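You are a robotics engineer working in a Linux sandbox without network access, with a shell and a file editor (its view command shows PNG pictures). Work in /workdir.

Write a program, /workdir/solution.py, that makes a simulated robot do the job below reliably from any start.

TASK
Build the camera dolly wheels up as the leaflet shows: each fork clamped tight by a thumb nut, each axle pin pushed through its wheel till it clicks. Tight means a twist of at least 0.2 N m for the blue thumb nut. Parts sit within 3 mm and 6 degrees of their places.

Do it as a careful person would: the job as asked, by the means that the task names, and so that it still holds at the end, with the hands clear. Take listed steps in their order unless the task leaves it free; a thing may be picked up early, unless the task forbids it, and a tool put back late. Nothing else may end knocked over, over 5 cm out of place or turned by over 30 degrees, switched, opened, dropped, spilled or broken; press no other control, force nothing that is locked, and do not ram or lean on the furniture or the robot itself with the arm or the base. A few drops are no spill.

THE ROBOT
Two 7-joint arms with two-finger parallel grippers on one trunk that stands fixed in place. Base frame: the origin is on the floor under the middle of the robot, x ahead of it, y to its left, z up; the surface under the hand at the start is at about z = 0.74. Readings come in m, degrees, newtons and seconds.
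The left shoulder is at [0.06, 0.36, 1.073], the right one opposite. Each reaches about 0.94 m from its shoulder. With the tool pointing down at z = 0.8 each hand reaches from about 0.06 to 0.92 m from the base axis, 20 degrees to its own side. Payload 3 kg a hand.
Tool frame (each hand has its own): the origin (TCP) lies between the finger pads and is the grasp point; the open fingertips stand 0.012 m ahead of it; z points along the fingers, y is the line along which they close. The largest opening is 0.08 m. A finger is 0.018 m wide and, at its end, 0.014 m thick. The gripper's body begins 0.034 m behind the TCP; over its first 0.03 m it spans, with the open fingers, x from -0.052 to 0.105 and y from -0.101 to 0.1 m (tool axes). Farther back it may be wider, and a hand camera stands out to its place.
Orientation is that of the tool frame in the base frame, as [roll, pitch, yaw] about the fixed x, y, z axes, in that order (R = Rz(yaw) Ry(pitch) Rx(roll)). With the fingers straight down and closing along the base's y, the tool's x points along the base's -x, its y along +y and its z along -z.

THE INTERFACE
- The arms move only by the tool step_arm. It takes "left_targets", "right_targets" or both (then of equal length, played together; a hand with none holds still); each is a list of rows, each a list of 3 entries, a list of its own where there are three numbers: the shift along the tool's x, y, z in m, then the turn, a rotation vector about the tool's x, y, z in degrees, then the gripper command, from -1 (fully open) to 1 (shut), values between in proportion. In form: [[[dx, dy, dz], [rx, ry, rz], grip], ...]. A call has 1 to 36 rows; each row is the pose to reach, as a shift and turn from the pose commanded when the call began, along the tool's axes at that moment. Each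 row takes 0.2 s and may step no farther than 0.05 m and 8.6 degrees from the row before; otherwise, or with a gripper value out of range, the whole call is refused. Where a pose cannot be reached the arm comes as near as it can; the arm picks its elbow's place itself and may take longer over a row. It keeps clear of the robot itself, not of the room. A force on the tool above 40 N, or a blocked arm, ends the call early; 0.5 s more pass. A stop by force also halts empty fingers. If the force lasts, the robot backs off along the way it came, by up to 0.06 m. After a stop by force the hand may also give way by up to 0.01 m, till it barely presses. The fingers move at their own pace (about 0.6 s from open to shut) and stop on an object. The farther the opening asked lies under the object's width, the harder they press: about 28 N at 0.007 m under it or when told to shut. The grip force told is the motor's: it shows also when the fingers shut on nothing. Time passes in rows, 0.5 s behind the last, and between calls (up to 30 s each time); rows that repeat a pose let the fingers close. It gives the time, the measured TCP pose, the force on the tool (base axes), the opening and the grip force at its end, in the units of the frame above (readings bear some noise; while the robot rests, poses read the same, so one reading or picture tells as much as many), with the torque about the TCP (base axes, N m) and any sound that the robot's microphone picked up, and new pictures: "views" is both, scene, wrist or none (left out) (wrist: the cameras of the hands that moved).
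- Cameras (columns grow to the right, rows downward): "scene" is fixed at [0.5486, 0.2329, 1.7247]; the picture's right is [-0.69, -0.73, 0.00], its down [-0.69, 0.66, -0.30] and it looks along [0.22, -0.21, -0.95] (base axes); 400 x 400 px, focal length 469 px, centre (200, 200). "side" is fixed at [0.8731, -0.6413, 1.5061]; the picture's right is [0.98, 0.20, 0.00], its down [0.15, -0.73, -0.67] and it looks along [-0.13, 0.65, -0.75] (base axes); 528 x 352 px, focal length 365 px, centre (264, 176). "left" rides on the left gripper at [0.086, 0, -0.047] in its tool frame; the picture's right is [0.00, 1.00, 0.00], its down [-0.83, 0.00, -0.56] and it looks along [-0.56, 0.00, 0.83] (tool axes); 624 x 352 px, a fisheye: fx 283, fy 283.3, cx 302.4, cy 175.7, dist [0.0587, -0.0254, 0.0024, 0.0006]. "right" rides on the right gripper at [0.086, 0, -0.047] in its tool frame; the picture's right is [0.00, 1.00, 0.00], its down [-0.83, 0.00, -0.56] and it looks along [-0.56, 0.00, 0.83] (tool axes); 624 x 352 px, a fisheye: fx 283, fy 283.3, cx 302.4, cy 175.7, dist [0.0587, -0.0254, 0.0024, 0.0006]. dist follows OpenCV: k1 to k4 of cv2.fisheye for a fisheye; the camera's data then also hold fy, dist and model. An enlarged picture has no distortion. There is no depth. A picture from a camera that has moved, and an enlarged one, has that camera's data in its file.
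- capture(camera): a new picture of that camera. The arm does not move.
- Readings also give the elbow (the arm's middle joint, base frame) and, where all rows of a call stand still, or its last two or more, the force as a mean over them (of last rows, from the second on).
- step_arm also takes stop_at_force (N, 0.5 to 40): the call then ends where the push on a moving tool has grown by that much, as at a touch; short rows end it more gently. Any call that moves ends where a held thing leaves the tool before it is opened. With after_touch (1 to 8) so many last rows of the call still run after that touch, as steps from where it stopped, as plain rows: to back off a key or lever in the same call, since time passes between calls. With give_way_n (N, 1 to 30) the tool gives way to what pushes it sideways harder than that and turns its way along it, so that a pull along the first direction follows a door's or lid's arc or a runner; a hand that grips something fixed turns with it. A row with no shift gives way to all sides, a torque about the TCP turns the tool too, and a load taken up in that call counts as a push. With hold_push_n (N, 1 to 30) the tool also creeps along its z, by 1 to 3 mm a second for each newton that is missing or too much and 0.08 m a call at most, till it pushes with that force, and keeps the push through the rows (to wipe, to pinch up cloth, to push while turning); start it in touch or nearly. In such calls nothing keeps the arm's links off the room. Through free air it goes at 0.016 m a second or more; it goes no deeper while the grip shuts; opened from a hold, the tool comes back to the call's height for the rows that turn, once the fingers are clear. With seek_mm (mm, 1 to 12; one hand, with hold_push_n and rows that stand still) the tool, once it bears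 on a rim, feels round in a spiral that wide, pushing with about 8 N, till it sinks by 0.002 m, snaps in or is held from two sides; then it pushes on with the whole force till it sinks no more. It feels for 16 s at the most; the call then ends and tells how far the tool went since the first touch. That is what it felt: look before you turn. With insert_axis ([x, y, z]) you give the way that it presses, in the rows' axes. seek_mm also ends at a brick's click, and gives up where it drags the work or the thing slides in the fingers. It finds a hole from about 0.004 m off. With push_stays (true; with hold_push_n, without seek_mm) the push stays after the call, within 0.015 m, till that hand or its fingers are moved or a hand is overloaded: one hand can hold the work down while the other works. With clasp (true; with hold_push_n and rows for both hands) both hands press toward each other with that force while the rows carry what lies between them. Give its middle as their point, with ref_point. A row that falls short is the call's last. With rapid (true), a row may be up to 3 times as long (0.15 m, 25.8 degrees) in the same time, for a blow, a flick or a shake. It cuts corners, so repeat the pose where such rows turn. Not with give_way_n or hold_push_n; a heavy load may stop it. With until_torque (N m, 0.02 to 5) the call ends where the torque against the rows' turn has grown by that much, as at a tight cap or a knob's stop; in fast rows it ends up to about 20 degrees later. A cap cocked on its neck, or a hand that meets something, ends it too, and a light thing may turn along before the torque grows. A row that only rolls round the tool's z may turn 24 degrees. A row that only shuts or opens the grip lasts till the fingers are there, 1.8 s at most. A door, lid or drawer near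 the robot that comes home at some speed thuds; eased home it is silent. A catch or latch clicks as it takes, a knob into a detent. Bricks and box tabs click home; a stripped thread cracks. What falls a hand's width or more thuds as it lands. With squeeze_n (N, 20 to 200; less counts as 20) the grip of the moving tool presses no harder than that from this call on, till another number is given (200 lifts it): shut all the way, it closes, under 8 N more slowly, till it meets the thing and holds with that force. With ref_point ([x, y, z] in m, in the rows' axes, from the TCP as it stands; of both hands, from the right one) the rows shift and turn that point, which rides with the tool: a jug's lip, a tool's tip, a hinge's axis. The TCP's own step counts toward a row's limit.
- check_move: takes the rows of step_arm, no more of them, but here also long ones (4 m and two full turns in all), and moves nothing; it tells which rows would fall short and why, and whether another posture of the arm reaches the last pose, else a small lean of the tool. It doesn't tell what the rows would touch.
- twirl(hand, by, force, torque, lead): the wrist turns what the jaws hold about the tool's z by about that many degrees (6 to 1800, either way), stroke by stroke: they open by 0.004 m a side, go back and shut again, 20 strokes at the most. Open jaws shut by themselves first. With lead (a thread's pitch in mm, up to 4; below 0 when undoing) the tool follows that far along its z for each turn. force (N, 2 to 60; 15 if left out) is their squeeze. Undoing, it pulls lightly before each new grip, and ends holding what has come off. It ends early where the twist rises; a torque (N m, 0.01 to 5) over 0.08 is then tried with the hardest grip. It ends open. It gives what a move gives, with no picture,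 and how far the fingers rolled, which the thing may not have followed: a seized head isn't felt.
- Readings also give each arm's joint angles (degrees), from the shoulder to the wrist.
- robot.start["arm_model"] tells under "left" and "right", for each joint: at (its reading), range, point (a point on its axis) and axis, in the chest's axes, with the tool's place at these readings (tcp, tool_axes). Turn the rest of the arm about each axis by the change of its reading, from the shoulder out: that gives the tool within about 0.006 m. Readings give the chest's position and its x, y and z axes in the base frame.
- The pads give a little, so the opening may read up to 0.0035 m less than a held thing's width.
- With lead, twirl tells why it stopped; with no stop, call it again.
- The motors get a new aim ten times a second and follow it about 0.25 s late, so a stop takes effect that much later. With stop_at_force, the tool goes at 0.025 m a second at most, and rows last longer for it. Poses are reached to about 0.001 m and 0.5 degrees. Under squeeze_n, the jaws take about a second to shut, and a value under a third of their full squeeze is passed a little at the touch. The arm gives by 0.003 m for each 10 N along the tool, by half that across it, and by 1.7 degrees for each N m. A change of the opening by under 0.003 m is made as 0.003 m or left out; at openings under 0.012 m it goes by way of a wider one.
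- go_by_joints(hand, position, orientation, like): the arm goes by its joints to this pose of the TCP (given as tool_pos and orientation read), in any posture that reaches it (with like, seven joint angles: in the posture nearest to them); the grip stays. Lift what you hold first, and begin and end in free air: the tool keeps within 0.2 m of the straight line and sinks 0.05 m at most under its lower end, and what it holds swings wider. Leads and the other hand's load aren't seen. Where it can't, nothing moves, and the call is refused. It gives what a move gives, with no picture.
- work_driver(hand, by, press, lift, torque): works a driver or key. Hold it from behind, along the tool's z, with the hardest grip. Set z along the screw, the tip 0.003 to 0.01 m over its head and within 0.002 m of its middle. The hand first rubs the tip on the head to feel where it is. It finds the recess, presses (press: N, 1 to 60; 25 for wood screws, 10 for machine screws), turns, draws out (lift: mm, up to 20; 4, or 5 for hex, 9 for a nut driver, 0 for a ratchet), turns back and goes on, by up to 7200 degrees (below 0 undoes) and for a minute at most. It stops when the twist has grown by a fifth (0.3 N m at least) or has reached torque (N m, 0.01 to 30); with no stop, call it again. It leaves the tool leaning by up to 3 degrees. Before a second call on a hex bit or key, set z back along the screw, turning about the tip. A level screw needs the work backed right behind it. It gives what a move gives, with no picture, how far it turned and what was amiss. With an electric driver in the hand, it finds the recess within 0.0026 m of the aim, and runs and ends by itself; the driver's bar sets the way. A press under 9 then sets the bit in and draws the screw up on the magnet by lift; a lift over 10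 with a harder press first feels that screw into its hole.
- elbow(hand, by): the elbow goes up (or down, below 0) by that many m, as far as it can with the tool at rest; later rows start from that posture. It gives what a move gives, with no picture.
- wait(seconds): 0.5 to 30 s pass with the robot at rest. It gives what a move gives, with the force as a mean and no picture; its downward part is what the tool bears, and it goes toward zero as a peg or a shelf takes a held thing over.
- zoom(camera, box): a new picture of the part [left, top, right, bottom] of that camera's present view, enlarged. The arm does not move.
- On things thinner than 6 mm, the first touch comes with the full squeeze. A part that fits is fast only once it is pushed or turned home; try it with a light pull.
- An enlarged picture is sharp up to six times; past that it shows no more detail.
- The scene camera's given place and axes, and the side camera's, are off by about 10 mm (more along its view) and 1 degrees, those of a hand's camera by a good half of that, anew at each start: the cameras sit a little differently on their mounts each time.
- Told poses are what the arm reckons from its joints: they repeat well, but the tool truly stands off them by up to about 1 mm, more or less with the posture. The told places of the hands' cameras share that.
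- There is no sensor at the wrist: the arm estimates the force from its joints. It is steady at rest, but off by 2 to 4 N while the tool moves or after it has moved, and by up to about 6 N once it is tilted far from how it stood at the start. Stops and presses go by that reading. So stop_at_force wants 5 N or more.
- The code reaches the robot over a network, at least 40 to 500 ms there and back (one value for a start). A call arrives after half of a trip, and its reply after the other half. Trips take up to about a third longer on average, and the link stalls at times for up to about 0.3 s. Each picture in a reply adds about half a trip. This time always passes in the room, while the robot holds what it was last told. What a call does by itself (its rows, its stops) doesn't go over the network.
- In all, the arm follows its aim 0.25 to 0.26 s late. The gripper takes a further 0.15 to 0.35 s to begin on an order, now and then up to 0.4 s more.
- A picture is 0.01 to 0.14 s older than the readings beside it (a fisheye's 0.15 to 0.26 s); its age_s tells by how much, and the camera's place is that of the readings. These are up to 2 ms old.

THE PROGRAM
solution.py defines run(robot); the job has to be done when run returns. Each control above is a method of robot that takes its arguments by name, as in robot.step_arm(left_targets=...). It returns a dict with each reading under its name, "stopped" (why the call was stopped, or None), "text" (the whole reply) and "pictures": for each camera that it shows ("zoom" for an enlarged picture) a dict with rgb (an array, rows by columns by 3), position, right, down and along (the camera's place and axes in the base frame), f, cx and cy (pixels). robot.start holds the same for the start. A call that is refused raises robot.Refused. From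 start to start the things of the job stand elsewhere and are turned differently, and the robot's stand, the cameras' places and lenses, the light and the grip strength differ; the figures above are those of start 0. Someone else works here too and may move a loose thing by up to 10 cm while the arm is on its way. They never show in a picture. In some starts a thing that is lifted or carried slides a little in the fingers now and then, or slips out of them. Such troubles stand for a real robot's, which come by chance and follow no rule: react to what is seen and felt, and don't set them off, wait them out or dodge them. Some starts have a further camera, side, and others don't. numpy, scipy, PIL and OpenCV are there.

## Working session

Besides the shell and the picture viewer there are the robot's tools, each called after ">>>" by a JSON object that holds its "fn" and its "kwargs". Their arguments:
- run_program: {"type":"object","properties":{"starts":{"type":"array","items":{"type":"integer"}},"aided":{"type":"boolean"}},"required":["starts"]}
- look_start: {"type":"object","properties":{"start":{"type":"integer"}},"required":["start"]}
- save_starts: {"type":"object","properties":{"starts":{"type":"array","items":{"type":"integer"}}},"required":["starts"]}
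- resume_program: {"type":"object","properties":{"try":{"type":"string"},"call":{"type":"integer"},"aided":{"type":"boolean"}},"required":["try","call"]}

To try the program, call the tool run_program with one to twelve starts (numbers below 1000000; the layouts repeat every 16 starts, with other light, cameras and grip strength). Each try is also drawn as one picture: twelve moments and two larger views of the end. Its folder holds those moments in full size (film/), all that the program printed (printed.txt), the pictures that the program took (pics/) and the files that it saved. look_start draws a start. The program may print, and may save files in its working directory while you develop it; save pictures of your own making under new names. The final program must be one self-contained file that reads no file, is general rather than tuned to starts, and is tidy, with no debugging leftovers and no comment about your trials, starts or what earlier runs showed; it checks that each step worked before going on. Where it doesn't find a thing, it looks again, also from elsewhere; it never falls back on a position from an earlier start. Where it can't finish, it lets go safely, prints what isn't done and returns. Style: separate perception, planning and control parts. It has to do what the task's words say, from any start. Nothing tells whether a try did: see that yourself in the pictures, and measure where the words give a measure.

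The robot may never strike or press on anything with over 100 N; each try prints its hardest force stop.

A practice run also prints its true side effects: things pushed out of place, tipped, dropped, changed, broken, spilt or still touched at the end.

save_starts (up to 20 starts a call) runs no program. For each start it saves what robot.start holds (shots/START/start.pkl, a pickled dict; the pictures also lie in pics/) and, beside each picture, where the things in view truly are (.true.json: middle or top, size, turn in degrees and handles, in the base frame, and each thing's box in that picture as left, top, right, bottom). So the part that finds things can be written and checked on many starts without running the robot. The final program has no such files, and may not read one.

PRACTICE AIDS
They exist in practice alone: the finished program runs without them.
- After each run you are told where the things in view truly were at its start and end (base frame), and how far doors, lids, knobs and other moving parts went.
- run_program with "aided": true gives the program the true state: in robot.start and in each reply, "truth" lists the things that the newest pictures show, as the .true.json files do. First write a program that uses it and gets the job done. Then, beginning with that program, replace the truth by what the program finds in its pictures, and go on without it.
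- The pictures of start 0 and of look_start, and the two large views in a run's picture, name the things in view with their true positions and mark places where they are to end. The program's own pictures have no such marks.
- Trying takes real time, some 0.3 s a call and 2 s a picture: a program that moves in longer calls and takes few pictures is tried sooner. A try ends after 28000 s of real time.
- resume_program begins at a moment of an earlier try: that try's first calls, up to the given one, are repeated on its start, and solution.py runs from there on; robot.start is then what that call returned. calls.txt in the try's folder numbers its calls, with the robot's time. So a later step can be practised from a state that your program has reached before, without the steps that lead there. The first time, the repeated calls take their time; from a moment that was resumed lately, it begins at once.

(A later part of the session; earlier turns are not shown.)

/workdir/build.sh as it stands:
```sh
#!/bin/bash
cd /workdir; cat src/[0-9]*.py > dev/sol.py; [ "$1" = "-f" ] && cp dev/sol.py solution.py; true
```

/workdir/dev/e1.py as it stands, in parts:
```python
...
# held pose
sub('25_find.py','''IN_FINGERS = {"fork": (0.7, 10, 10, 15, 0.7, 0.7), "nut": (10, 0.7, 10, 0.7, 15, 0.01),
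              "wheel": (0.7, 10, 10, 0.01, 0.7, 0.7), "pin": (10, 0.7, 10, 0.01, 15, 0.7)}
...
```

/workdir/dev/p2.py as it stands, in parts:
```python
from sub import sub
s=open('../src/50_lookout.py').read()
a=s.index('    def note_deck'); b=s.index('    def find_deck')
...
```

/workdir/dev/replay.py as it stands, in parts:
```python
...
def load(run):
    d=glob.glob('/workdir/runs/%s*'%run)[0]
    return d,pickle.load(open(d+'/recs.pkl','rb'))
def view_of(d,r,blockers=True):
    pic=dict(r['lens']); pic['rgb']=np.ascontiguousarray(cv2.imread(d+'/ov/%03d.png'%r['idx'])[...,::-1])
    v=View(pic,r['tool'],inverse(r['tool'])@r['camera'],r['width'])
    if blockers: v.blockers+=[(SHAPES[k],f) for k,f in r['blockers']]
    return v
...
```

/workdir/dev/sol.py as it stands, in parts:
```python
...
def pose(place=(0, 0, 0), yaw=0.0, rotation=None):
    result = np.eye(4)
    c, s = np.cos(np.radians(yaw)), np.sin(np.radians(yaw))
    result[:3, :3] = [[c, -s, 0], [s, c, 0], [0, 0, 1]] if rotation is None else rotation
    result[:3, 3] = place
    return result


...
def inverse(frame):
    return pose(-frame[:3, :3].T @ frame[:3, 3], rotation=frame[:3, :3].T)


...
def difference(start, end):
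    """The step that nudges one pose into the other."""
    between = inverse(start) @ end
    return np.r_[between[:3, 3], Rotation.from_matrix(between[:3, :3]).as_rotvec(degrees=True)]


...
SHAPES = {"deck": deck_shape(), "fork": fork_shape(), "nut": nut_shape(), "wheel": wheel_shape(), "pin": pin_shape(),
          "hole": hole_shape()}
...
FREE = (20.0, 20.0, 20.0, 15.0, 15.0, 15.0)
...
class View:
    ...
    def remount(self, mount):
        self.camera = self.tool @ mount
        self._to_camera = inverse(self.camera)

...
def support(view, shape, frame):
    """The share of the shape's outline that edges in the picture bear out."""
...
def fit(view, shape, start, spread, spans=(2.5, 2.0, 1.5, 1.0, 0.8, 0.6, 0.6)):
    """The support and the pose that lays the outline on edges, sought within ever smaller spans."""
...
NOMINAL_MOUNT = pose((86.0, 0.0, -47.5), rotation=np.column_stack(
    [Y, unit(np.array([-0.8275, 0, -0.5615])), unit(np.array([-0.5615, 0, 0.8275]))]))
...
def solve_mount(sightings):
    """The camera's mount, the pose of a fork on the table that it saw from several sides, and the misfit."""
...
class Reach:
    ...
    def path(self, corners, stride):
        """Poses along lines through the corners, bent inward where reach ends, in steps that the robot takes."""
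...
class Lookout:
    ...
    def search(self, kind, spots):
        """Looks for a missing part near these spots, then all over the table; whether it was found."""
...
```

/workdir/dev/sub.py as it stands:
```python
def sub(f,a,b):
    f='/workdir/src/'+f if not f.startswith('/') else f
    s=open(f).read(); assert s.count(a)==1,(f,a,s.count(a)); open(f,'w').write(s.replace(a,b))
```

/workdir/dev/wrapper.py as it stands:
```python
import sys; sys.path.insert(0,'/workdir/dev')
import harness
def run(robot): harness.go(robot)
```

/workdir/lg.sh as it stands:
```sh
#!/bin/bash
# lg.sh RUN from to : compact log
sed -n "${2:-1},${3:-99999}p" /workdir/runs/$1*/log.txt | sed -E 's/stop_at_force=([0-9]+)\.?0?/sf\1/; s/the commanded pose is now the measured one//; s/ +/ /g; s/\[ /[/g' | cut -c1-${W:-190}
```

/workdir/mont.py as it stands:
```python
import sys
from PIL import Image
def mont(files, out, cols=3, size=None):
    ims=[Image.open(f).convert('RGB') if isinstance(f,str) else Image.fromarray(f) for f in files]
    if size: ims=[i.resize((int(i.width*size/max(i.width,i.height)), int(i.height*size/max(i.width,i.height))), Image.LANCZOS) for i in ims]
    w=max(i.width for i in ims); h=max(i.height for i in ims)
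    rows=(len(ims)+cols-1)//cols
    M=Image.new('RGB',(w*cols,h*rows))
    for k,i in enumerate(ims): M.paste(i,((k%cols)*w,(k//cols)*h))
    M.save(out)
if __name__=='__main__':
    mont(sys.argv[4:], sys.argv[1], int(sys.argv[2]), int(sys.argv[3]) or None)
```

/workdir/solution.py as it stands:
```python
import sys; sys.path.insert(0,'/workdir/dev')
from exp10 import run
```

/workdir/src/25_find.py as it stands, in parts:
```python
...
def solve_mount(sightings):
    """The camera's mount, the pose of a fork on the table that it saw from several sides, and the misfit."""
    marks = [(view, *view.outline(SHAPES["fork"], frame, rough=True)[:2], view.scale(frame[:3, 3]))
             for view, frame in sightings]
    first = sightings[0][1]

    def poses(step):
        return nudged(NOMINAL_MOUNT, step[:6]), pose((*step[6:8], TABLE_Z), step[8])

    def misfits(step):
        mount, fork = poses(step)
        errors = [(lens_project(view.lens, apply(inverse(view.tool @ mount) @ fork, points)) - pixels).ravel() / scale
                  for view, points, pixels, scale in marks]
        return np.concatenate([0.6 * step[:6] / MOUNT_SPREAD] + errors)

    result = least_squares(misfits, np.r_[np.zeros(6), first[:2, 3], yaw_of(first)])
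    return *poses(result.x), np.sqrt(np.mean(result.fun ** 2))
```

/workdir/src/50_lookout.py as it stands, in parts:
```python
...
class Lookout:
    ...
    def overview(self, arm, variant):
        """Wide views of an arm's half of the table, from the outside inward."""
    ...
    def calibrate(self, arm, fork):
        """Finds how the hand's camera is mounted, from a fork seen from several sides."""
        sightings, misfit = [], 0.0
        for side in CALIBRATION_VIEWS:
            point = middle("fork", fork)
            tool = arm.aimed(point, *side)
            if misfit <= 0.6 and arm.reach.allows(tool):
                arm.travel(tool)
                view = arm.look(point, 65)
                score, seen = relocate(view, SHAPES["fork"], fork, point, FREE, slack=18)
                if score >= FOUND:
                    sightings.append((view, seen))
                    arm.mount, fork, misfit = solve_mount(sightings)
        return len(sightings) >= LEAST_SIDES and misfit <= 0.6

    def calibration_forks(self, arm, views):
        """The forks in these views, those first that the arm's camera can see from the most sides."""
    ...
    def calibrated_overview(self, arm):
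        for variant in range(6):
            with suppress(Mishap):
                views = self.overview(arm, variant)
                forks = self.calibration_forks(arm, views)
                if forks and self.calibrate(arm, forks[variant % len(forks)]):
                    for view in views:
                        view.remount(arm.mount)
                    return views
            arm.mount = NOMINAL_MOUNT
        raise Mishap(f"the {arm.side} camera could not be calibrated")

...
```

```bash
cd /workdir; W=220 ./lg.sh 034_start7 1 70; ls runs/034_start7*; cat dev/harness.py
```

```text
 0.0 #0 == survey
 2.5 #1 r 9 [520.1 -400.6 959.7] hd0/0 F [-0.9 0.8 0.1] Tz -0.01 w80.0/0 j7 -4.3 
 4.4 #2 l 5 [519.3 400.8 960.4] hd-0/0 F [0. -0.4 0.8] Tz -0.06 w80.0/0 j7 -4.7 
 4.4 #2 == calibrated_overview left
 4.4 #2 == overview left 0
 6.9 #3 l 8 [700.3 269.3 991.5] hd-0/14 F [-1.3 0. -0.4] Tz -0.01 w80.0/0 j7 7.4 
 10.4 #5 l 9 [700.2 19.6 991.5] hd-0/14 F [0. 0.1 0.4] Tz 0.02 w80.0/0 j7 27.5 
 10.4 #6 == calibration_forks left 
 10.4 #6 detect p1 fork 16.3s 0.71[636.1 125.8 753.6]/107/t0 0.26[847.3 227.8 747.9]/160/t0 0.21[920.6 184.6 756.2]/88/t0
 10.4 #6 detect p2 fork 16.5s 0.77[635. 125.2 752.2]/107/t0 0.73[654.1 -101.5 753.6]/-99/t0 0.73[646.6 19.3 753.5]/83/t0
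 10.4 #6 == calibrate left [643.3 98.5 737.1]
 30.0 #7 l 8 [636.4 125.5 829.3] hd0/0 F [-0.6 -1.2 2.3] Tz -0.07 w80.0/0 j7 24.2 
 30.0 #8 relocate p3 fork 0.82 [1.6 -1.7 2.5 0. 0.4 -0.1] at [644.5 100.6 739.6] 107.4 
 30.0 #8 mount [0.0, 0.16, -0.23, -0.13, 0.24, 0.16] 0.02
 35.0 #9 l 16 [635.4 109.1 912.5] hd-90/25 F [-0.6 0.1 0.2] Tz -0.04 w80.0/0 j7 -44.5 
 35.0 #10 relocate p4 fork 0.71 [8.4 19.6 -4.4 5. 0. -0.5] at [623.6 103.4 735.6] 106.8 
 35.0 #10 mount [-1.9, -1.38, -4.38, 0.81, 4.02, -3.73] 0.49
 39.9 #11 l 16 [623.3 143.6 829.3] hd-180/0 F [-0.2 -0.3 2.2] Tz 0.03 w80.0/0 j7 -139.4 
 39.9 #12 relocate p5 fork 0.86 [7.7 5.4 1.3 -0.5 0.8 1.5] at [633.4 115.2 741.3] 112.6 
 39.9 #12 mount [13.6, -8.97, -6.12, -0.66, -0.68, 2.63] 0.73
 39.9 #12 -> calibrate False
 39.9 #12 == overview left 1
 45.5 #13 l 18 [664.6 382. 986.7] hd-60/8 F [-0.9 0.6 1.2] Tz 0.04 w80.0/0 j7 -52.9 
 48.6 #15 l 9 [663.4 131.4 986.5] hd-60/8 F [-0.2 -0.1 1.9] Tz 0.04 w80.0/0 j7 -29.9 
 48.6 #16 == calibration_forks left 
 48.6 #16 detect p6 fork 8.6s 0.65[620.9 123.8 753.5]/107/t0 0.28[920.7 122.3 754.4]/141/t0 0.24[691.1 62.1 755.3]/-167/t0
 48.6 #16 detect p7 fork 20.6s 0.78[631.5 19.5 755.5]/82/t0 0.73[638.5 -100.1 756.6]/-98/t0 0.70[619.9 124.6 753.6]/107/t0
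 48.6 #16 == calibrate left [628.2 97.9 738.6]
 69.8 #17 l 11 [621.5 123.7 829.8] hd-0/0 F [-0.7 0.6 1.6] Tz -0.05 w80.0/0 j7 27.7 
 69.8 #18 relocate p8 fork 0.79 [-2.6 -16.1 0.8 -0.4 0.6 0.1] at [644.4 100.2 739.3] 107.5 
 69.8 #18 mount [-0.01, 0.85, -1.26, 0.36, 0.28, 0.19] 0.03
 74.7 #19 l 16 [634.4 107.4 912. ] hd-90/25 F [-0.7 -0.1 0. ] Tz 0.0 w80.0/0 j7 -42.5 
 74.7 #20 relocate p9 fork 0.77 [9.3 17.7 -3.7 3.5 -0.4 -0.1] at [623.8 104.6 736.3] 107.4 
 74.7 #20 mount [1.27, -2.92, -5.58, 0.78, 2.95, -2.63] 0.31
 79.7 #21 l 16 [619.4 146.6 829.9] hd-180/0 F [-0.5 0.2 1.9] Tz -0.02 w80.0/0 j7 -135.9 
 79.7 #22 relocate p10 fork 0.88 [5.3 2. 1.4 -0.7 0.6 0.8] at [634.8 115.1 741.4] 111.1 
 79.7 #22 mount [13.11, -7.88, -6.19, -0.27, -0.45, 1.38] 0.53
 84.1 #23 l 13 [618.2 156.7 845.6] hd-100/10 F [0.3 0.4 1.2] Tz -0.04 w80.0/0 j7 -76.7 
 84.1 #24 relocate p11 fork 0.80 [-0.1 -0.5 0.5 0.1 0.4 0.4] at [634.7 111.8 740.5] 106.1 
 84.1 #24 mount [12.78, -7.63, -6.08, -0.16, -0.36, 1.02] 0.46
 88.5 #25 l 15 [653.6 116.3 868.4] hd-20/25 F [0.5 0.3 -0.2] Tz -0.03 w80.0/0 j7 5.1 
 88.5 #26 relocate p12 fork 0.84 [-0.3 0.2 0.4 0.8 0.5 0.3] at [634.4 111.5 740.4] 106.4 
 88.5 #26 mount [12.56, -7.61, -5.97, -0.16, -0.28, 0.99] 0.43
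 88.5 #26 -> calibrate True
 88.5 #26 == calibrated_overview right
 88.5 #26 == overview right 0
 92.2 #27 l 12 [520. 399.2 960.5] hd0/0 F [-0.2 -0.4 1.2] Tz 0.01 w80.0/0 j7 -4.7 
 94.6 #28 r 7 [699.3 -328.6 992.5] hd-0/14 F [0.9 0. 0.2] Tz -0.18 w80.0/0 j7 1.3 
 97.8 #30 r 9 [699.9 -79.8 991.2] hd0/14 F [0.3 0.8 -0.3] Tz 0.04 w80.0/0 j7 21.9 
 97.8 #31 == calibration_forks right 
 97.8 #31 detect p13 fork 14.8s 0.62[590.8 -216.4 753.7]/-87/t0 0.31[955.5 -276.9 754.9]/-87/t0 0.21[756.1 -296.3 757.9]/-12/t0
 97.8 #31 detect p14 fork 13.5s 0.62[591.3 -213.3 753.3]/-87/t0 0.57[637.6 27.1 752.4]/82/t0 0.56[644.6 -91.9 755.8]/-99/t0
 97.8 #31 == calibrate right [589.8 -188.5 738.6]
 114.8 #32 r 9 [593. -218.1 831. ] hd0/0 F [-0.4 0.5 -0.5] Tz -0.14 w80.0/0 j7 14.5 
 114.8 #33 relocate p15 fork 0.66 [-0.9 1. -3.5 0. 0.3 -0. ] at [590.8 -187.6 735.1] -88.0 
 114.8 #33 mount [-0.0, 2.83, -4.15, 0.05, -0.04, -0.03] 0.03
 119.1 #34 r 15 [591.7 -197.1 907.8] hd90/25 F [-0.3 -1.3 0.8] Tz -0.07 w80.0/0 j7 -46.9 
 119.1 #35 relocate p16 fork 0.79 [-4.7 2. 0. 0.5 -0.4 -0.3] at [592.5 -183. 740. ] -88.2 
 119.1 #35 mount [1.91, 0.65, -5.23, -0.06, 0.42, -0.38] 0.09
 124.2 #36 r 16 [584.9 -209.6 826.7] hd-180/0 F [-0.1 -0.4 0. ] Tz 0.04 w80.0/0 j7 -149.0 
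 124.2 #37 relocate p17 fork 0.65 [-1. 0.7 -0.8 0.4 -0.1 0.1] at [588.9 -183.6 739.2] -87.6 
 124.2 #37 mount [4.2, 0.85, -5.38, -0.14, -0.25, 0.3] 0.12
 128.1 #38 r 13 [597.5 -234.1 840.4] hd100/10 F [-0.3 1.2 -1.4] Tz 0.01 w80.0/0 j7 -94.3 
 128.1 #39 relocate p18 fork 0.62 [0.1 0.2 0.6 0.1 0.1 -0. ] at [589.4 -184.2 740.6] -88.6 
 128.1 #39 mount [4.31, 0.69, -5.26, -0.18, -0.27, 0.36] 0.15
 133.0 #40 r 15 [614.7 -205.6 867.3] hd20/25 F [2.3 -0.6 1.7] Tz -0.29 w80.0/0 j7 -3.6 
 133.0 #41 relocate p19 fork 0.77 [0.1 -0.3 0.9 -0.1 -0.6 0.1] at [588.9 -184.1 740.9] -88.6 
 133.0 #41 mount [4.28, 0.62, -5.16, -0.21, -0.27, 0.38] 0.15
 133.0 #41 -> calibrate True
 133.0 #41 detect p14 deck 4.8s 0.59[788.5 -24.1 747.9]/86/t0 0.20[782.3 -124.2 748. ]/86/t0
calls.txt
film
film.png
log.txt
ov
pics
printed.txt
recs.pkl
solution.py
states
"""Development wrapper: logs calls, fits and overlays of the program in dev/sol.py."""
import sys,time,pickle,os,re,traceback; sys.path.insert(0,'/workdir/dev'); sys.path.insert(0,'/workdir')
import numpy as np, cv2
np.set_printoptions(precision=1,suppress=True,linewidth=200)
def shape_key(S,shape):
    for k,s in S.SHAPES.items():
        if s is shape: return k
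    return 'marks' if len(shape.rods) else 'gripper'
def state_of(job):
    b=job.bench
    return dict(deck=b.deck,sites=[(s.parts,s.begun) for s in b.sites],loose=b.loose,racked=b.racked,vanished=b.vanished,failed_poses=b.failed_poses,
        mounts=[a.mount for a in job.arms],grips=[a.grip for a in job.arms],active=job.arms.index(job.lookout.active),spots=job.spots)
def restore(job,d):
    b=job.bench; b.deck,b.loose,b.racked,b.vanished,b.failed_poses=(d[k] for k in('deck','loose','racked','vanished','failed_poses'))
    for s,(p,g) in zip(b.sites,d['sites']): s.parts,s.begun=p,g
    for a,m,g in zip(job.arms,d['mounts'],d['grips']): a.mount,a.grip=m,g
    job.lookout.active=job.arms[d['active']]; job.spots=d['spots']
def install(S, robot, n0=0):
    from pv import draw
    log=open('log.txt','w'); st=dict(t=0,n=n0,pic=0,t0=time.time(),depth=0); recs=[]
    def L(*a): print('%6.1f #%d'%(st['t'],st['n']),*a,file=log,flush=True)
    S.L=L; S.st=st
    class R:
        start=robot.start; Refused=robot.Refused
        def __getattr__(s,name):
            f=getattr(robot,name)
            def call(**kw):
                try: r=f(**kw)
                except robot.Refused as e: L('REFUSED',name,e); raise
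                st['n']+=1; st['t']=r.get('time_s',st['t'])
                if 'truth' in r: st['truth']=r['truth']
                if name!='zoom':
                    h='left' if 'left_targets' in kw or kw.get('hand')=='left' else 'right'; rows=kw.get(h+'_targets',[])
                    extra=[l for l in r['text'].split('\n') if not l.startswith(('right_','left_','chest','time_s')) and 'joints allow' not in l and not l.startswith('stopped in row')]
                    stop=re.sub(r'stopped in row (\d+) \(\w+ hand\): the force on the tool changed.*',r'TOUCH\1',r['stopped'] or '')
                    opts=' '.join('%s=%s'%(k,v) for k,v in kw.items() if k not in('views','left_targets','right_targets','hand'))
                    o=r[h+'_orientation']; T=S.pose(rotation=S.Rotation.from_euler('xyz',o,degrees=True).as_matrix())
                    L('   ',('' if name=='step_arm' else name+' ')+h[0],len(rows),opts,np.array(r[h+'_tool_pos'])*1000,'hd%.0f/%.0f'%(S.wrapped(S.heading_of(T)),S.lean_of(T)),'F',np.array(r[h+'_force']),'Tz',r[h+'_wrist_torque'][2],'w%.1f/%.0f'%(r[h+'_width']*1000,r[h+'_grasp_force']),'j7',r[h+'_joint angles'][6],stop,' | '.join(extra))
                return r
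            return call
    os.makedirs('ov',exist_ok=True); os.makedirs('states',exist_ok=True)
    look=S.Arm.look
    def look2(s,*a,**k):
        v=look(s,*a,**k); st['pic']+=1; v.idx=st['pic']; v.shared=dict(n=0,im=None); v.width=s.width
        cv2.imwrite('ov/%03d.png'%v.idx,v.rgb[...,::-1]); return v
    S.Arm.look=look2
    def wrap(name):
        f=getattr(S,name)
        def g(view,what,*a,**k):
            t=time.time(); st['depth']+=1
            try: r=f(view,what,*a,**k)
            finally: st['depth']-=1
            if st['depth']: return r
            kind=what if isinstance(what,str) else shape_key(S,what); shape=S.SHAPES[what] if isinstance(what,str) else what
            if name.startswith('detect'):
                L(name,'p%d'%view.idx,kind,'%.1fs'%(time.time()-t),' '.join('%.2f%s/%d/t%d'%(s,S.middle(kind,x),S.yaw_of(x),S.tilt_of(kind,x)) for s,x in r)); new=[x for s,x in r if s>.4]
            elif name=='along_its_way':
                L(name,'p%d'%view.idx,kind,'%.2f'%r[0],r[1]); new=[S.nudged(a[0],r[1])]
            else:
                L(name,'p%d'%view.idx,kind,'%.2f'%r[0],S.difference(a[0],r[1]),'at',r[1][:3,3],'%.1f'%S.yaw_of(r[1]),'' if kind not in S.COLOUR_SPOTS else 'col%d'%S.shows_colour(view,kind,r[1])); new=[r[1]]
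            recs.append(dict(name=name,idx=view.idx,kind=kind,shape=None if kind in S.SHAPES else (shape.edges,shape.sides),args=a,kw=k,result=r,lens={k:v for k,v in view.lens.items() if k!='rgb'},tool=view.tool,camera=view.camera,width=view.width,
                blockers=[(shape_key(S,sh),fr) for sh,fr in view.blockers[1:]]))
            im=draw(view,[(shape,x) for x in new],base=view.shared['im'],first=view.shared['n']); view.shared['n']+=len(new); view.shared['im']=im
            cv2.imwrite('ov/%03d.jpg'%view.idx,im[...,::-1]); return r
        setattr(S,name,g)
    for n in('detect','detect_stray','relocate','held_pose','along_its_way'): wrap(n)
    sm=S.solve_mount
    def sm2(x):
        r=sm(x); L('mount',np.round(S.difference(S.NOMINAL_MOUNT,r[0]),2).tolist(),'%.2f'%r[2]); return r
    S.solve_mount=sm2
    def show(x):
        if isinstance(x,np.ndarray): return x[:3,3] if x.shape==(4,4) else x
        if isinstance(x,S.Pull): return '%s %s %s'%(x.arm.side,x.site.name,x.shift)
        if isinstance(x,float): return '%.1f'%x
        return getattr(x,'side',getattr(x,'name',x if isinstance(x,(str,int)) else ''))
    def trace(C,name):
        f=getattr(C,name)
        def g(s,*a,**k):
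            if name=='advance':
                pickle.dump(state_of(s),open('states/%d.pkl'%st['n'],'wb')); pickle.dump(recs,open('recs.pkl','wb'))
                L('==== advance',[len(x.parts) for x in s.bench.sites],'deck',s.bench.deck[:2,3],'%.1f'%S.yaw_of(s.bench.deck))
            else: L('==',name,*[show(x) for x in a])
            try: r=f(s,*a,**k)
            except S.Mishap as e:
                if not getattr(e,'told',0): L('!!',name,e); e.told=1
                raise
            if name in('pin_has_entered','calibrate','search'): L('->',name,r)
            return r
        setattr(C,name,g)
    for C in(S.Job,S.Fitter,S.Lookout):
        for n in list(vars(C)):
            if not n.startswith('_') and n not in('use','trying','note_spots','note_deck','locate_site','locate_load_and_site','hover_over','set_down','finish','look_down','refind','inspect','take','grab'): trace(C,n)
    def done():
        L('END real %.0fs pics %d'%(time.time()-st['t0'],st['pic'])); pickle.dump(recs,open('recs.pkl','wb'))
    return R(),done
def go(robot,resume=None,patch=None):
    """resume: path of a state file named by its call number."""
    import sol as S
    r,done=install(S,robot,int(os.path.basename(resume)[:-4]) if resume else 0)
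    if resume:
        init=S.Job.__init__; lens=pickle.load(open('/workdir/shots/0/start.pkl','rb'))['pictures']
        def init2(s,robot): init(s,robot); restore(s,pickle.load(open(resume,'rb')))
        S.Job.__init__=init2; S.Lookout.survey=lambda s:None
        pics=robot.start.setdefault('pictures',{})
        for side in('left','right'):
            if side not in pics: pics[side]=lens[side]
    if patch: patch(S)
    try: S.run(r)
    except Exception: S.L(traceback.format_exc()); raise
    finally: done()
```

```bash
cd /workdir/dev; cat > t_told.py <<'E'
import pickle,glob,sys,numpy as np
sys.path.insert(0,'.')
import sol as S
np.set_printoptions(precision=2,suppress=True,linewidth=200)
for d in sorted(glob.glob('../shots/*/start.pkl'),key=lambda p:int(p.split('/')[2])):
    st=pickle.load(open(d,'rb')); out=[]
    for side in('left','right'):
        p=st['pictures'][side]
        T=S.pose(1000*np.array(st[side+'_tool_pos']),rotation=S.Rotation.from_euler('xyz',st[side+'_orientation'],degrees=True).as_matrix())
        C=S.pose(1000*np.array(p['position']),rotation=np.column_stack([p['right'],p['down'],p['along']]))
        out.append(S.difference(S.NOMINAL_MOUNT,S.inverse(T)@C)); out.append(p['f'])
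    print(d.split('/')[2],*out)
E
python3 t_told.py; cat replay.py; grep -h " mount \[" ../runs/03[34]*/log.txt | awk '{print $NF}' | tr '\n' ' '
```

```text
0 [ 0.   -0.41 -0.28  0.06  0.01  0.01] 283.0 [-0.65  0.94  0.76  0.08  0.01 -0.01] 283.0
1 [ 0.23  0.79  0.47 -0.12  0.   -0.06] 283.0 [ 0.4  -0.74 -0.51 -0.08 -0.04 -0.02] 283.0
2 [-0.72  0.72  0.37 -0.04 -0.01 -0.1 ] 283.0 [ 1.3   0.74  0.51 -0.06  0.04 -0.05] 283.0
3 [ 0.63  0.91  0.26 -0.02 -0.13  0.02] 283.0 [ 0.55 -0.76 -0.34 -0.01 -0.05  0.01] 283.0
4 [-0.77  0.68  0.28 -0.06 -0.08 -0.05] 283.0 [ 1.3   0.25  0.17 -0.04 -0.05  0.  ] 283.0
5 [ 0.45 -0.39 -0.14 -0.08  0.02  0.02] 283.0 [-0.95  0.28  0.31 -0.03  0.05 -0.03] 283.0
6 [-0.15  0.88  0.48  0.06  0.03  0.01] 283.0 [1.2  0.07 0.11 0.04 0.03 0.01] 283.0
7 [ 0.   -0.33 -0.59 -0.14 -0.04  0.07] 283.0 [-1.15  0.69  0.59 -0.14  0.01  0.04] 283.0
8 [-0.15  0.74  0.51  0.04 -0.02 -0.15] 283.0 [ 1.2  -0.17 -0.11  0.01 -0.   -0.09] 283.0
9 [ 0.9   0.03  0.14 -0.02 -0.01  0.02] 283.0 [-0.8  -0.9  -0.31 -0.09  0.    0.  ] 283.0
10 [ 0.35  0.88  0.48 -0.1   0.06 -0.08] 283.0 [ 0.8  -0.33 -0.22 -0.11  0.05 -0.05] 283.0
11 [-0.75  0.25 -0.19 -0.08  0.01  0.03] 283.0 [ 0.41  1.34  0.85 -0.05 -0.08  0.03] 283.0
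12 [-0.05 -0.41 -0.28 -0.18 -0.01 -0.05] 283.0 [-1.    0.36  0.36 -0.13 -0.01 -0.01] 283.0
13 [-0.8   0.94  0.4  -0.05  0.02  0.09] 283.0 [ 1.22  0.73  0.68 -0.02  0.    0.04] 283.0
14 [ 0.65  0.01 -0.17 -0.11  0.07  0.05] 283.0 [-0.55 -0.53 -0.11 -0.09  0.08 -0.  ] 283.0
15 [ 0.85  0.1  -0.12 -0.    0.16  0.04] 283.0 [-0.6  -0.64 -0.31 -0.03  0.09 -0.03] 283.0
from pv import *
import glob
def load(run):
    d=glob.glob('/workdir/runs/%s*'%run)[0]
    return d,pickle.load(open(d+'/recs.pkl','rb'))
def view_of(d,r,blockers=True):
    pic=dict(r['lens']); pic['rgb']=np.ascontiguousarray(cv2.imread(d+'/ov/%03d.png'%r['idx'])[...,::-1])
    v=View(pic,r['tool'],inverse(r['tool'])@r['camera'],r['width'])
    if blockers: v.blockers+=[(SHAPES[k],f) for k,f in r['blockers']]
    return v
def shape_of(r):
    if r.get('shape') is None: return SHAPES[r['kind']]
    s=SHAPES['deck'].around((0,0,0),1); s.edges,s.sides=r['shape']; return s
0.01 0.10 0.12 0.14 0.15 0.04 0.13 0.16 0.24 0.24 0.02 0.11 0.13 0.21 0.23 0.04 0.11 0.16 0.22 0.28 0.05 0.07 0.09 0.20 0.20 0.08 0.14 0.13 0.12 0.14 0.06 0.08 0.11 0.11 0.13 0.05 0.06 0.10 0.13 0.14 0.07 0.06 0.08 0.15 0.14 0.06 0.08 0.10 0.14 0.13 0.19 0.36 0.33 0.35 0.40 0.06 0.09 0.10 0.13 0.19 0.06 0.17 0.23 0.27 0.28 0.07 0.08 0.13 0.17 0.23 0.02 0.49 0.73 0.03 0.31 0.53 0.46 0.43 0.03 0.09 0.12 0.15 0.15 
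```

```bash
cd /workdir/dev; cat pv.py | head -20; cat > t_recal.py <<'E'
from replay import *
import sys,re
np.set_printoptions(precision=2,suppress=True,linewidth=200)
def refit(sightings):
    mount,fork,mis=solve_mount(sightings); out=[(difference(NOMINAL_MOUNT,mount),mis)]
    for it in range(3):
        new=[]
        for v,_ in sightings:
            v.remount(mount); new.append((v,*fit(v,SHAPES['fork'],fork,FREE)[::-1]))
        sightings=[(v,f) for v,f,s in new]
        mount,fork,mis=solve_mount(sightings); out.append((difference(NOMINAL_MOUNT,mount),mis,np.array([s for _,_,s in new])))
    return out
for run in sys.argv[1:]:
    d,recs=load(run)
    log=open(d+'/log.txt').read().split('\n')
    groups=[];cur=None
    for l in log:
        if '== calibrate ' in l: cur=[]; groups.append(cur)
        elif '-> calibrate' in l: cur=None
        elif cur is not None and (m:=re.search(r'relocate p(\d+) fork',l)): cur.append(int(m.group(1)))
    for g in groups:
        rs=[r for r in recs if r['name']=='relocate' and r['idx'] in g and r['result'][0]>=.5]
        print(run,g)
        for o in refit([(view_of(d,r),r['result'][1]) for r in rs]): print('   ',o[0],'%.2f'%o[1],*o[2:])
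E
python3 t_recal.py 034_start7 033_start39 033_start40 034_start13
```

```text
import sys,pickle,importlib; sys.path.insert(0,'/workdir'); sys.path.insert(0,'/workdir/dev')
import numpy as np, cv2
import sol as S
from sol import *
from mont import mont
np.set_printoptions(precision=1 if 'harness' in sys.modules else 2,suppress=True,linewidth=170)
def toolof(read,h):
    return pose(np.array(read[h+'_tool_pos'])*1000,rotation=Rotation.from_euler('xyz',read[h+'_orientation'],degrees=True).as_matrix())
def views(run,mount,idx=None):
    L=pickle.load(open('/workdir/runs/%s/log.pkl'%run,'rb'))
    return [View(e['pic'],toolof(e['read'],e['cam']),mount,e['read'][e['cam']+'_width']*1000) for k,e in enumerate(L) if idx is None or k in idx]
def draw(view,items,up=1,base=None,first=0):
    im=np.ascontiguousarray(view.rgb.copy() if base is None else base)
    if up>1: im=cv2.resize(im,None,fx=up,fy=up,interpolation=cv2.INTER_CUBIC)
    for k,(shape,frame) in enumerate(items,first):
        _,px,n=view.outline(shape,frame)
        for p,m in zip(px,n):
            p=(p+0.5)*up-0.5; t=np.array([-m[1],m[0]])*3
            cv2.line(im,tuple(np.rint((p-t)*16).astype(int)),tuple(np.rint((p+t)*16).astype(int)),[(255,0,255),(0,255,255),(255,255,0)][k%3],1,cv2.LINE_AA,4)
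    return im
034_start7 [3, 4, 5]
    [13.6  -8.97 -6.12 -0.66 -0.68  2.63] 0.73
    [12.75 -8.71 -5.98 -0.53 -0.39  1.85] 0.53 [0.82 0.78 0.86]
    [10.81 -8.14 -5.78 -0.24  0.29  0.35] 0.09 [0.82 0.79 0.86]
    [10.55 -8.05 -5.71 -0.2   0.38  0.13] 0.10 [0.82 0.8  0.86]
034_start7 [8, 9, 10, 11, 12]
    [12.56 -7.61 -5.97 -0.16 -0.28  0.99] 0.43
    [10.92 -7.3  -5.87 -0.01  0.29  0.62] 0.19 [0.79 0.81 0.88 0.8  0.84]
    [10.9  -7.3  -5.87 -0.01  0.3   0.62] 0.20 [0.79 0.81 0.88 0.8  0.84]
    [10.9  -7.3  -5.87 -0.01  0.3   0.62] 0.20 [0.79 0.81 0.88 0.8  0.84]
034_start7 [15, 16, 17, 18, 19]
    [ 4.28  0.62 -5.16 -0.21 -0.27  0.38] 0.15
    [ 4.32  1.02 -5.16 -0.11 -0.29  0.48] 0.19 [0.66 0.79 0.69 0.62 0.77]
    [ 4.33  1.03 -5.17 -0.11 -0.29  0.48] 0.19 [0.66 0.79 0.69 0.62 0.77]
    [ 4.33  1.03 -5.17 -0.11 -0.29  0.48] 0.19 [0.66 0.79 0.69 0.62 0.77]
033_start39 [3, 4, 5, 6, 7]
    [-1.38  0.25 -0.96  0.45  0.31 -0.17] 0.15
    [-1.5   0.73 -0.93  0.57  0.33  0.25] 0.21 [0.77 0.79 0.87 0.65 0.83]
    [-1.43  0.85 -0.97  0.6   0.3   0.24] 0.20 [0.77 0.79 0.87 0.65 0.83]
    [-1.07  0.89 -0.96  0.61  0.17  0.39] 0.21 [0.77 0.78 0.87 0.65 0.83]
033_start39 [10, 11, 12, 13, 14]
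    [-7.84  0.8   2.52 -0.02  0.13  0.09] 0.24
    [-8.26  0.99  2.22  0.02  0.26 -0.05] 0.26 [0.78 0.85 0.77 0.71 0.82]
    [-8.46  0.98  2.23  0.01  0.33 -0.08] 0.25 [0.78 0.84 0.77 0.71 0.82]
    [-8.48  1.    2.21  0.02  0.34 -0.09] 0.25 [0.78 0.86 0.77 0.71 0.82]
033_start40 [3, 4, 5, 6, 7]
    [ 0.95 -3.49  1.34 -0.48 -0.58  0.99] 0.23
    [ 0.94 -3.49  1.34 -0.48 -0.58  1.03] 0.24 [0.84 0.88 0.87 0.79 0.87]
    [ 0.94 -3.49  1.35 -0.48 -0.58  1.02] 0.24 [0.84 0.88 0.87 0.79 0.87]
    [ 0.94 -3.49  1.35 -0.49 -0.58  1.02] 0.24 [0.84 0.88 0.87 0.79 0.87]
033_start40 [10, 11, 12, 13, 14]
    [-0.19  1.95 -5.03 -0.03 -0.29 -1.16] 0.28
    [ 0.08  2.18 -5.06  0.02 -0.39 -0.89] 0.23 [0.83 0.91 0.84 0.8  0.91]
    [ 0.27  2.22 -5.08  0.03 -0.45 -0.78] 0.22 [0.83 0.89 0.83 0.8  0.91]
    [ 0.3   2.22 -5.09  0.03 -0.47 -0.77] 0.21 [0.83 0.89 0.83 0.8  0.91]
034_start13 [3, 4, 5, 6, 7]
    [-2.13  0.31 -1.1   0.78 -0.15  0.48] 0.40
    [-1.39  0.53 -0.64  0.8  -0.42  0.93] 0.30 [0.92 0.9  0.94 0.8  0.93]
    [-1.35  0.56 -0.65  0.8  -0.44  0.96] 0.30 [0.92 0.9  0.94 0.8  0.93]
    [-1.32  0.56 -0.64  0.8  -0.45  0.97] 0.29 [0.92 0.9  0.94 0.8  0.93]
034_start13 [10, 11, 12, 13, 14]
    [-3.52  5.05 14.71 -0.02  0.57 -1.4 ] 0.19
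    [-3.52  5.06 14.71 -0.02  0.57 -1.39] 0.19 [0.95 0.92 0.95 0.91 0.92]
    [-3.52  5.02 14.71 -0.03  0.57 -1.37] 0.19 [0.95 0.92 0.95 0.91 0.92]
    [-3.52  5.02 14.71 -0.03  0.57 -1.37] 0.19 [0.95 0.92 0.95 0.91 0.92]
```

```bash
cd /workdir/dev; python3 - <<'E'
from sub import sub
sub('25_find.py','''    return *poses(result.x), np.sqrt(np.mean(result.fun ** 2))
''','''    return *poses(result.x), np.sqrt(np.mean(result.fun ** 2))


def reconciled(sightings):
    """The sightings of a fork, each one fitted anew from the pose on which all of them agree, if that does better."""
    shape = SHAPES["fork"]
    for _ in range(3):
        mount, fork, _ = solve_mount(sightings)
        refits = [fit(view, shape, view.camera @ inverse(view.tool @ mount) @ fork, FREE) for view, _ in sightings]
        sightings = [(view, refit if score > support(view, shape, seen) - 0.02 else seen)
                     for (view, seen), (score, refit) in zip(sightings, refits)]
    return sightings
''')
sub('50_lookout.py','''                    sightings.append((view, seen))
''','''                    sightings = reconciled(sightings + [(view, seen)])
''')
sub('50_lookout.py','''        for variant in range(6):
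            with suppress(Mishap):
                views = self.overview(arm, variant)
                forks = self.calibration_forks(arm, views)
''','''        """Calibrates an arm's camera; all the wide views that were taken for it."""
        views = []
        for variant in range(6):
            with suppress(Mishap):
                views += self.overview(arm, variant)
                forks = self.calibration_forks(arm, views[-2:])
''')
E
cd ..; ./build.sh; cd dev; cat > t_recal.py <<'E'
from replay import *
import sys,re,time
np.set_printoptions(precision=2,suppress=True,linewidth=200)
for run in sys.argv[1:]:
    d,recs=load(run)
    log=open(d+'/log.txt').read().split('\n')
    groups=[];cur=None
    for l in log:
        if '== calibrate ' in l: cur=[]; groups.append(cur)
        elif '-> calibrate' in l: cur=None
        elif cur is not None and (m:=re.search(r'relocate p(\d+) fork',l)): cur.append(int(m.group(1)))
    for g in groups:
        rs=[r for r in recs if r['name']=='relocate' and r['idx'] in g and r['result'][0]>=.5]
        print(run,g); s=[]
        for r in rs:
            t=time.time(); s=reconciled(s+[(view_of(d,r),r['result'][1])]); m,f,mis=solve_mount(s)
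            print('   ',difference(NOMINAL_MOUNT,m),'%.2f'%mis,'%.1fs'%(time.time()-t))
E
python3 t_recal.py 034_start7 033_start39 034_start13
```

```text
034_start7 [3, 4, 5]
    [ 0.    0.17 -0.25 -0.12  0.24  0.16] 0.02 0.2s
    [ 1.09 -3.12 -4.6   0.55  3.13 -2.94] 0.35 0.3s
    [10.55 -8.05 -5.72 -0.2   0.38  0.13] 0.10 0.4s
034_start7 [8, 9, 10, 11, 12]
    [-0.    0.7  -1.04  0.26  0.28  0.19] 0.03 0.2s
    [ 1.26 -3.14 -5.5   0.72  2.94 -2.65] 0.31 0.3s
    [11.19 -7.16 -5.88  0.05  0.24  0.5 ] 0.10 0.5s
    [10.67 -7.17 -5.88  0.04  0.39  0.56] 0.17 0.6s
    [10.9  -7.3  -5.87 -0.01  0.3   0.62] 0.20 0.9s
034_start7 [15, 16, 17, 18, 19]
    [-0.    3.05 -4.48  0.22 -0.09 -0.06] 0.04 0.2s
    [ 2.03  1.04 -5.37  0.04  0.38 -0.49] 0.08 0.3s
    [ 4.43  1.52 -5.35  0.03 -0.33  0.36] 0.11 0.6s
    [ 4.43  1.1  -5.26 -0.08 -0.32  0.47] 0.19 0.6s
    [ 4.33  1.03 -5.17 -0.11 -0.29  0.48] 0.19 0.8s
033_start39 [3, 4, 5, 6, 7]
    [-0.    0.98 -1.45  0.58  0.21  0.14] 0.04 0.3s
    [ 0.09  0.55 -1.56  0.59 -0.18  0.4 ] 0.08 0.3s
    [-1.26  1.23 -1.11  0.69  0.25 -0.33] 0.09 0.6s
    [-0.81  0.84 -0.99  0.59  0.05  0.51] 0.20 0.7s
    [-1.08  0.9  -0.97  0.62  0.17  0.39] 0.21 0.7s
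033_start39 [10, 11, 12, 13, 14]
    [-0.   -0.44  0.66  0.08  0.35  0.24] 0.03 0.2s
    [-10.41   1.1    2.05   0.12   0.92  -0.17] 0.11 0.3s
    [-8.76  1.34  2.21  0.1   0.41  0.19] 0.12 0.6s
    [-9.53  0.86  2.17 -0.06  0.75 -0.59] 0.24 0.7s
    [-8.83  0.99  2.22  0.01  0.47 -0.16] 0.28 0.8s
034_start13 [3, 4, 5, 6, 7]
    [-0.01  2.21 -3.27  3.16 -0.58 -0.41] 0.19 0.2s
    [-0.49 -0.74 -0.68  0.51 -0.78  0.32] 0.09 0.4s
    [-1.83  1.09 -0.54  0.96 -0.21 -0.17] 0.16 0.6s
    [-1.79  0.67 -0.56  0.86 -0.26  0.77] 0.30 0.6s
    [-1.33  0.56 -0.65  0.8  -0.44  0.97] 0.29 0.7s
034_start13 [10, 11, 12, 13, 14]
    [-0.   -5.43  8.06  0.03 -0.14 -0.09] 0.06 0.2s
    [-1.93  5.6  15.34  0.07 -0.1  -0.09] 0.09 0.3s
    [-2.52  4.53 14.73 -0.22  0.17 -0.16] 0.10 0.6s
    [-2.63  4.68 14.77 -0.16  0.22 -0.51] 0.13 1.0s
    [-3.52  5.02 14.71 -0.03  0.57 -1.37] 0.19 1.1s
```

```bash
cd /workdir/dev; python3 - <<'E'
from sub import sub
sub('50_lookout.py','FREE, slack=18)','FREE, slack=26)')
E
cd ..; ./build.sh; python3 dev/dry.py 7 11 2>&1 | tail -8; cp dev/wrapper.py solution.py
```

```text
7 5s fLn(r14) fRn(r25) 
    PULL left near left [-108.  -36.] c41 -> [694. -40.]/104 hit 0 rack 0 ex [-110, -140, -24, -23] 
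    fRf(r15) fLf(r15) nLn(r25) nLf(r11) nRn(r11) nRf(r4) wRn(r7,l2) wRf(r18,l7) wLn(r8,l25) wLf(r7,l30) pLn(r6) pRn(r5) pRf(r6) pLf(r6,l10)
11 5s fLn(r24) fRn(r19) 
    PULL left near left [-72. -12.] c31 -> [695. -33.]/98 hit 0 rack 0 ex [-113, -139, -19, -25] 
    fLf(r15) fRf(r15) nRn(r25) nRf(r11) nLn(r25) nLf(r25) wLn(r7,l22) wRn(r7,l7) wRf(r18,l7) wLf(r13,l27) pLn(r5) pLf(r6,l2) pRn(r5) pRf(r9)
```

>>> {"fn": "run_program", "kwargs": {"starts": [55,43,44,46]}}

```text
start 55: the program ran to its end; ended at 1358 s after 619 calls; force stops 0; side effects: none; picture: runs/035_start55/film.png
truly, at the start (base frame, m): dolly deck middle [0.788, -0.023, 0.75], turned -94.0 degrees; wheel fork middle [0.638, 0.032, 0.761], turned 82.0 degrees; dolly wheel middle [0.924, 0.215, 0.771], turned 158.0 degrees; wheel fork middle [0.626, 0.138, 0.761], turned 107.0 degrees; dolly wheel middle [0.904, 0.169, 0.771], turned 158.0 degrees; wheel fork middle [0.645, -0.09, 0.761], turned -100.0 degrees; dolly wheel middle [0.858, -0.251, 0.771], turned 169.0 degrees; wheel fork middle [0.59, -0.212, 0.761], turned -89.0 degrees; dolly wheel middle [0.85, -0.3, 0.771], turned 169.0 degrees; blue thumb nut middle [0.734, 0.161, 0.748], turned -111.0 degrees; axle pin middle [0.814, 0.239, 0.756], turned -174.0 degrees; blue thumb nut middle [0.635, 0.241, 0.748], turned -52.0 degrees; axle pin middle [0.852, 0.222, 0.756], turned -174.0 degrees; blue thumb nut middle [0.666, -0.2, 0.748], turned -102.0 degrees; axle pin middle [0.745, -0.26, 0.756], turned -161.0 degrees; blue thumb nut middle [0.638, -0.287, 0.748], turned -80.0 degrees
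truly, at the end (base frame, m): dolly deck middle [0.699, -0.039, 0.75], turned -83.0 degrees; wheel fork middle [0.63, 0.031, 0.769], turned -84.0 degrees; dolly wheel middle [0.626, 0.057, 0.78], turned -171.0 degrees; wheel fork middle [0.75, 0.046, 0.769], turned -83.0 degrees; dolly wheel middle [0.746, 0.072, 0.78], turned -172.0 degrees; wheel fork middle [0.649, -0.124, 0.769], turned 97.0 degrees; dolly wheel middle [0.773, -0.136, 0.78], turned -170.0 degrees; wheel fork middle [0.769, -0.11, 0.769], turned 97.0 degrees; dolly wheel middle [0.653, -0.15, 0.78], turned 8.0 degrees; blue thumb nut middle [0.753, 0.017, 0.761], turned -58.0 degrees; axle pin middle [0.625, 0.064, 0.78], turned 89.0 degrees; blue thumb nut middle [0.634, 0.003, 0.761], turned -57.0 degrees; axle pin middle [0.745, 0.078, 0.78], turned 7.0 degrees; blue thumb nut middle [0.765, -0.082, 0.761], turned 5.0 degrees; axle pin middle [0.654, -0.157, 0.78], turned 10.0 degrees; blue thumb nut middle [0.646, -0.096, 0.761], turned 91.0 degrees
Looking again: a nut is no longer where it was.
Looking again: a nut slipped from the fingers.
Looking again: a wheel slipped from the fingers.

start 43: the program ran to its end; ended at 1332 s after 611 calls; force stops 0; side effects: none; picture: runs/035_start43/film.png
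truly, at the start (base frame, m): dolly deck middle [0.759, -0.032, 0.75], turned -92.0 degrees; wheel fork middle [0.604, 0.02, 0.761], turned 90.0 degrees; dolly wheel middle [0.916, 0.284, 0.771], turned -177.0 degrees; wheel fork middle [0.622, 0.144, 0.761], turned 80.0 degrees; dolly wheel middle [0.917, 0.234, 0.771], turned -177.0 degrees; wheel fork middle [0.604, -0.104, 0.761], turned -85.0 degrees; dolly wheel middle [0.855, -0.218, 0.771], turned -166.0 degrees; wheel fork middle [0.627, -0.222, 0.761], turned -90.0 degrees; dolly wheel middle [0.868, -0.266, 0.771], turned -166.0 degrees; blue thumb nut middle [0.62, 0.259, 0.748], turned -84.0 degrees; axle pin middle [0.806, 0.259, 0.756], turned -149.0 degrees; blue thumb nut middle [0.691, 0.266, 0.748], turned -111.0 degrees; axle pin middle [0.848, 0.26, 0.756], turned -149.0 degrees; blue thumb nut middle [0.621, -0.327, 0.748], turned -63.0 degrees; axle pin middle [0.756, -0.273, 0.756], turned -137.0 degrees; blue thumb nut middle [0.747, -0.374, 0.748], turned -120.0 degrees
truly, at the end (base frame, m): dolly deck middle [0.695, -0.032, 0.75], turned -82.0 degrees; wheel fork middle [0.625, 0.038, 0.769], turned -83.0 degrees; dolly wheel middle [0.621, 0.064, 0.78], turned -171.0 degrees; wheel fork middle [0.744, 0.054, 0.769], turned -85.0 degrees; dolly wheel middle [0.74, 0.079, 0.78], turned -171.0 degrees; wheel fork middle [0.646, -0.118, 0.769], turned 98.0 degrees; dolly wheel middle [0.649, -0.144, 0.78], turned -173.0 degrees; wheel fork middle [0.765, -0.101, 0.769], turned 97.0 degrees; dolly wheel middle [0.768, -0.127, 0.78], turned -169.0 degrees; blue thumb nut middle [0.629, 0.01, 0.761], turned -91.0 degrees; axle pin middle [0.62, 0.07, 0.78], turned -174.0 degrees;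 blue thumb nut middle [0.748, 0.026, 0.761], turned -103.0 degrees; axle pin middle [0.739, 0.086, 0.78], turned 10.0 degrees; blue thumb nut middle [0.642, -0.09, 0.761], turned 119.0 degrees; axle pin middle [0.769, -0.134, 0.781], turned -164.0 degrees; blue thumb nut middle [0.761, -0.074, 0.761], turned 10.0 degrees
Looking again: the far right site is out of reach.

start 44: the program ran to its end; ended at 1399 s after 680 calls; force stops 0; side effects: none; picture: runs/035_start44/film.png
truly, at the start (base frame, m): dolly deck middle [0.812, -0.065, 0.75], turned -75.0 degrees; wheel fork middle [0.615, 0.027, 0.761], turned 98.0 degrees; dolly wheel middle [0.851, 0.295, 0.771], turned -174.0 degrees; wheel fork middle [0.617, 0.139, 0.761], turned 87.0 degrees; dolly wheel middle [0.855, 0.245, 0.771], turned -174.0 degrees; wheel fork middle [0.653, -0.089, 0.761], turned -100.0 degrees; dolly wheel middle [0.876, -0.276, 0.771], turned -165.0 degrees; wheel fork middle [0.629, -0.195, 0.761], turned -90.0 degrees; dolly wheel middle [0.89, -0.324, 0.771], turned -165.0 degrees; blue thumb nut middle [0.606, 0.284, 0.748], turned -106.0 degrees; axle pin middle [0.743, 0.263, 0.756], turned -146.0 degrees; blue thumb nut middle [0.701, 0.17, 0.748], turned -83.0 degrees; axle pin middle [0.785, 0.267, 0.756], turned -146.0 degrees; blue thumb nut middle [0.653, -0.365, 0.748], turned -80.0 degrees; axle pin middle [0.778, -0.333, 0.756], turned -136.0 degrees; blue thumb nut middle [0.635, -0.303, 0.748], turned -66.0 degrees
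truly, at the end (base frame, m): dolly deck middle [0.674, -0.068, 0.75], turned -83.0 degrees; wheel fork middle [0.605, 0.002, 0.769], turned -84.0 degrees; dolly wheel middle [0.601, 0.027, 0.78], turned 8.0 degrees; wheel fork middle [0.724, 0.017, 0.769], turned -82.0 degrees; dolly wheel middle [0.721, 0.044, 0.78], turned 6.0 degrees; wheel fork middle [0.625, -0.153, 0.769], turned 96.0 degrees; dolly wheel middle [0.629, -0.179, 0.78], turned -172.0 degrees; wheel fork middle [0.744, -0.138, 0.769], turned 100.0 degrees; dolly wheel middle [0.748, -0.164, 0.78], turned -1.0 degrees; blue thumb nut middle [0.608, -0.026, 0.761], turned -115.0 degrees; axle pin middle [0.6, 0.034, 0.78], turned -174.0 degrees; blue thumb nut middle [0.727, -0.011, 0.761], turned -43.0 degrees; axle pin middle [0.72, 0.05, 0.78], turned 7.0 degrees; blue thumb nut middle [0.621, -0.126, 0.761], turned 97.0 degrees; axle pin middle [0.63, -0.186, 0.78], turned 9.0 degrees; blue thumb nut middle [0.74, -0.11, 0.761], turned 171.0 degrees
Looking again: a fork is no longer where it was.
Looking again: a pin is no longer where it was.

start 46: the program ran to its end; ended at 1377 s after 622 calls; force stops 0; side effects: none; picture: runs/035_start46/film.png
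truly, at the start (base frame, m): dolly deck middle [0.795, -0.013, 0.75], turned -106.0 degrees; wheel fork middle [0.608, 0.018, 0.761], turned 72.0 degrees; dolly wheel middle [0.853, 0.257, 0.771], turned -164.0 degrees; wheel fork middle [0.627, 0.155, 0.761], turned 78.0 degrees; dolly wheel middle [0.865, 0.208, 0.771], turned -164.0 degrees; wheel fork middle [0.593, -0.089, 0.761], turned -99.0 degrees; dolly wheel middle [0.859, -0.268, 0.771], turned 172.0 degrees; wheel fork middle [0.628, -0.193, 0.761], turned -88.0 degrees; dolly wheel middle [0.853, -0.318, 0.771], turned 172.0 degrees; blue thumb nut middle [0.601, 0.271, 0.748], turned -124.0 degrees; axle pin middle [0.751, 0.208, 0.756], turned -137.0 degrees; blue thumb nut middle [0.657, 0.265, 0.748], turned -77.0 degrees; axle pin middle [0.792, 0.218, 0.756], turned -137.0 degrees; blue thumb nut middle [0.652, -0.367, 0.748], turned -115.0 degrees; axle pin middle [0.746, -0.283, 0.756], turned -159.0 degrees; blue thumb nut middle [0.651, -0.31, 0.748], turned -117.0 degrees
truly, at the end (base frame, m): dolly deck middle [0.666, -0.05, 0.75], turned -97.0 degrees; wheel fork middle [0.616, 0.035, 0.769], turned -97.0 degrees; dolly wheel middle [0.62, 0.061, 0.78], turned -8.0 degrees; wheel fork middle [0.736, 0.019, 0.769], turned -100.0 degrees; dolly wheel middle [0.739, 0.045, 0.78], turned 119.0 degrees; wheel fork middle [0.596, -0.12, 0.769], turned 84.0 degrees; dolly wheel middle [0.711, -0.162, 0.78], turned -10.0 degrees; wheel fork middle [0.715, -0.135, 0.769], turned 83.0 degrees; dolly wheel middle [0.593, -0.146, 0.78], turned -6.0 degrees; blue thumb nut middle [0.612, 0.007, 0.761], turned -142.0 degrees; axle pin middle [0.62, 0.068, 0.78], turned 169.0 degrees; blue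 thumb nut middle [0.731, -0.008, 0.761], turned -102.0 degrees; axle pin middle [0.74, 0.052, 0.781], turned -13.0 degrees; blue thumb nut middle [0.719, -0.108, 0.761], turned 40.0 degrees; axle pin middle [0.593, -0.153, 0.78], turned -5.0 degrees; blue thumb nut middle [0.6, -0.092, 0.761], turned -2.0 degrees
```

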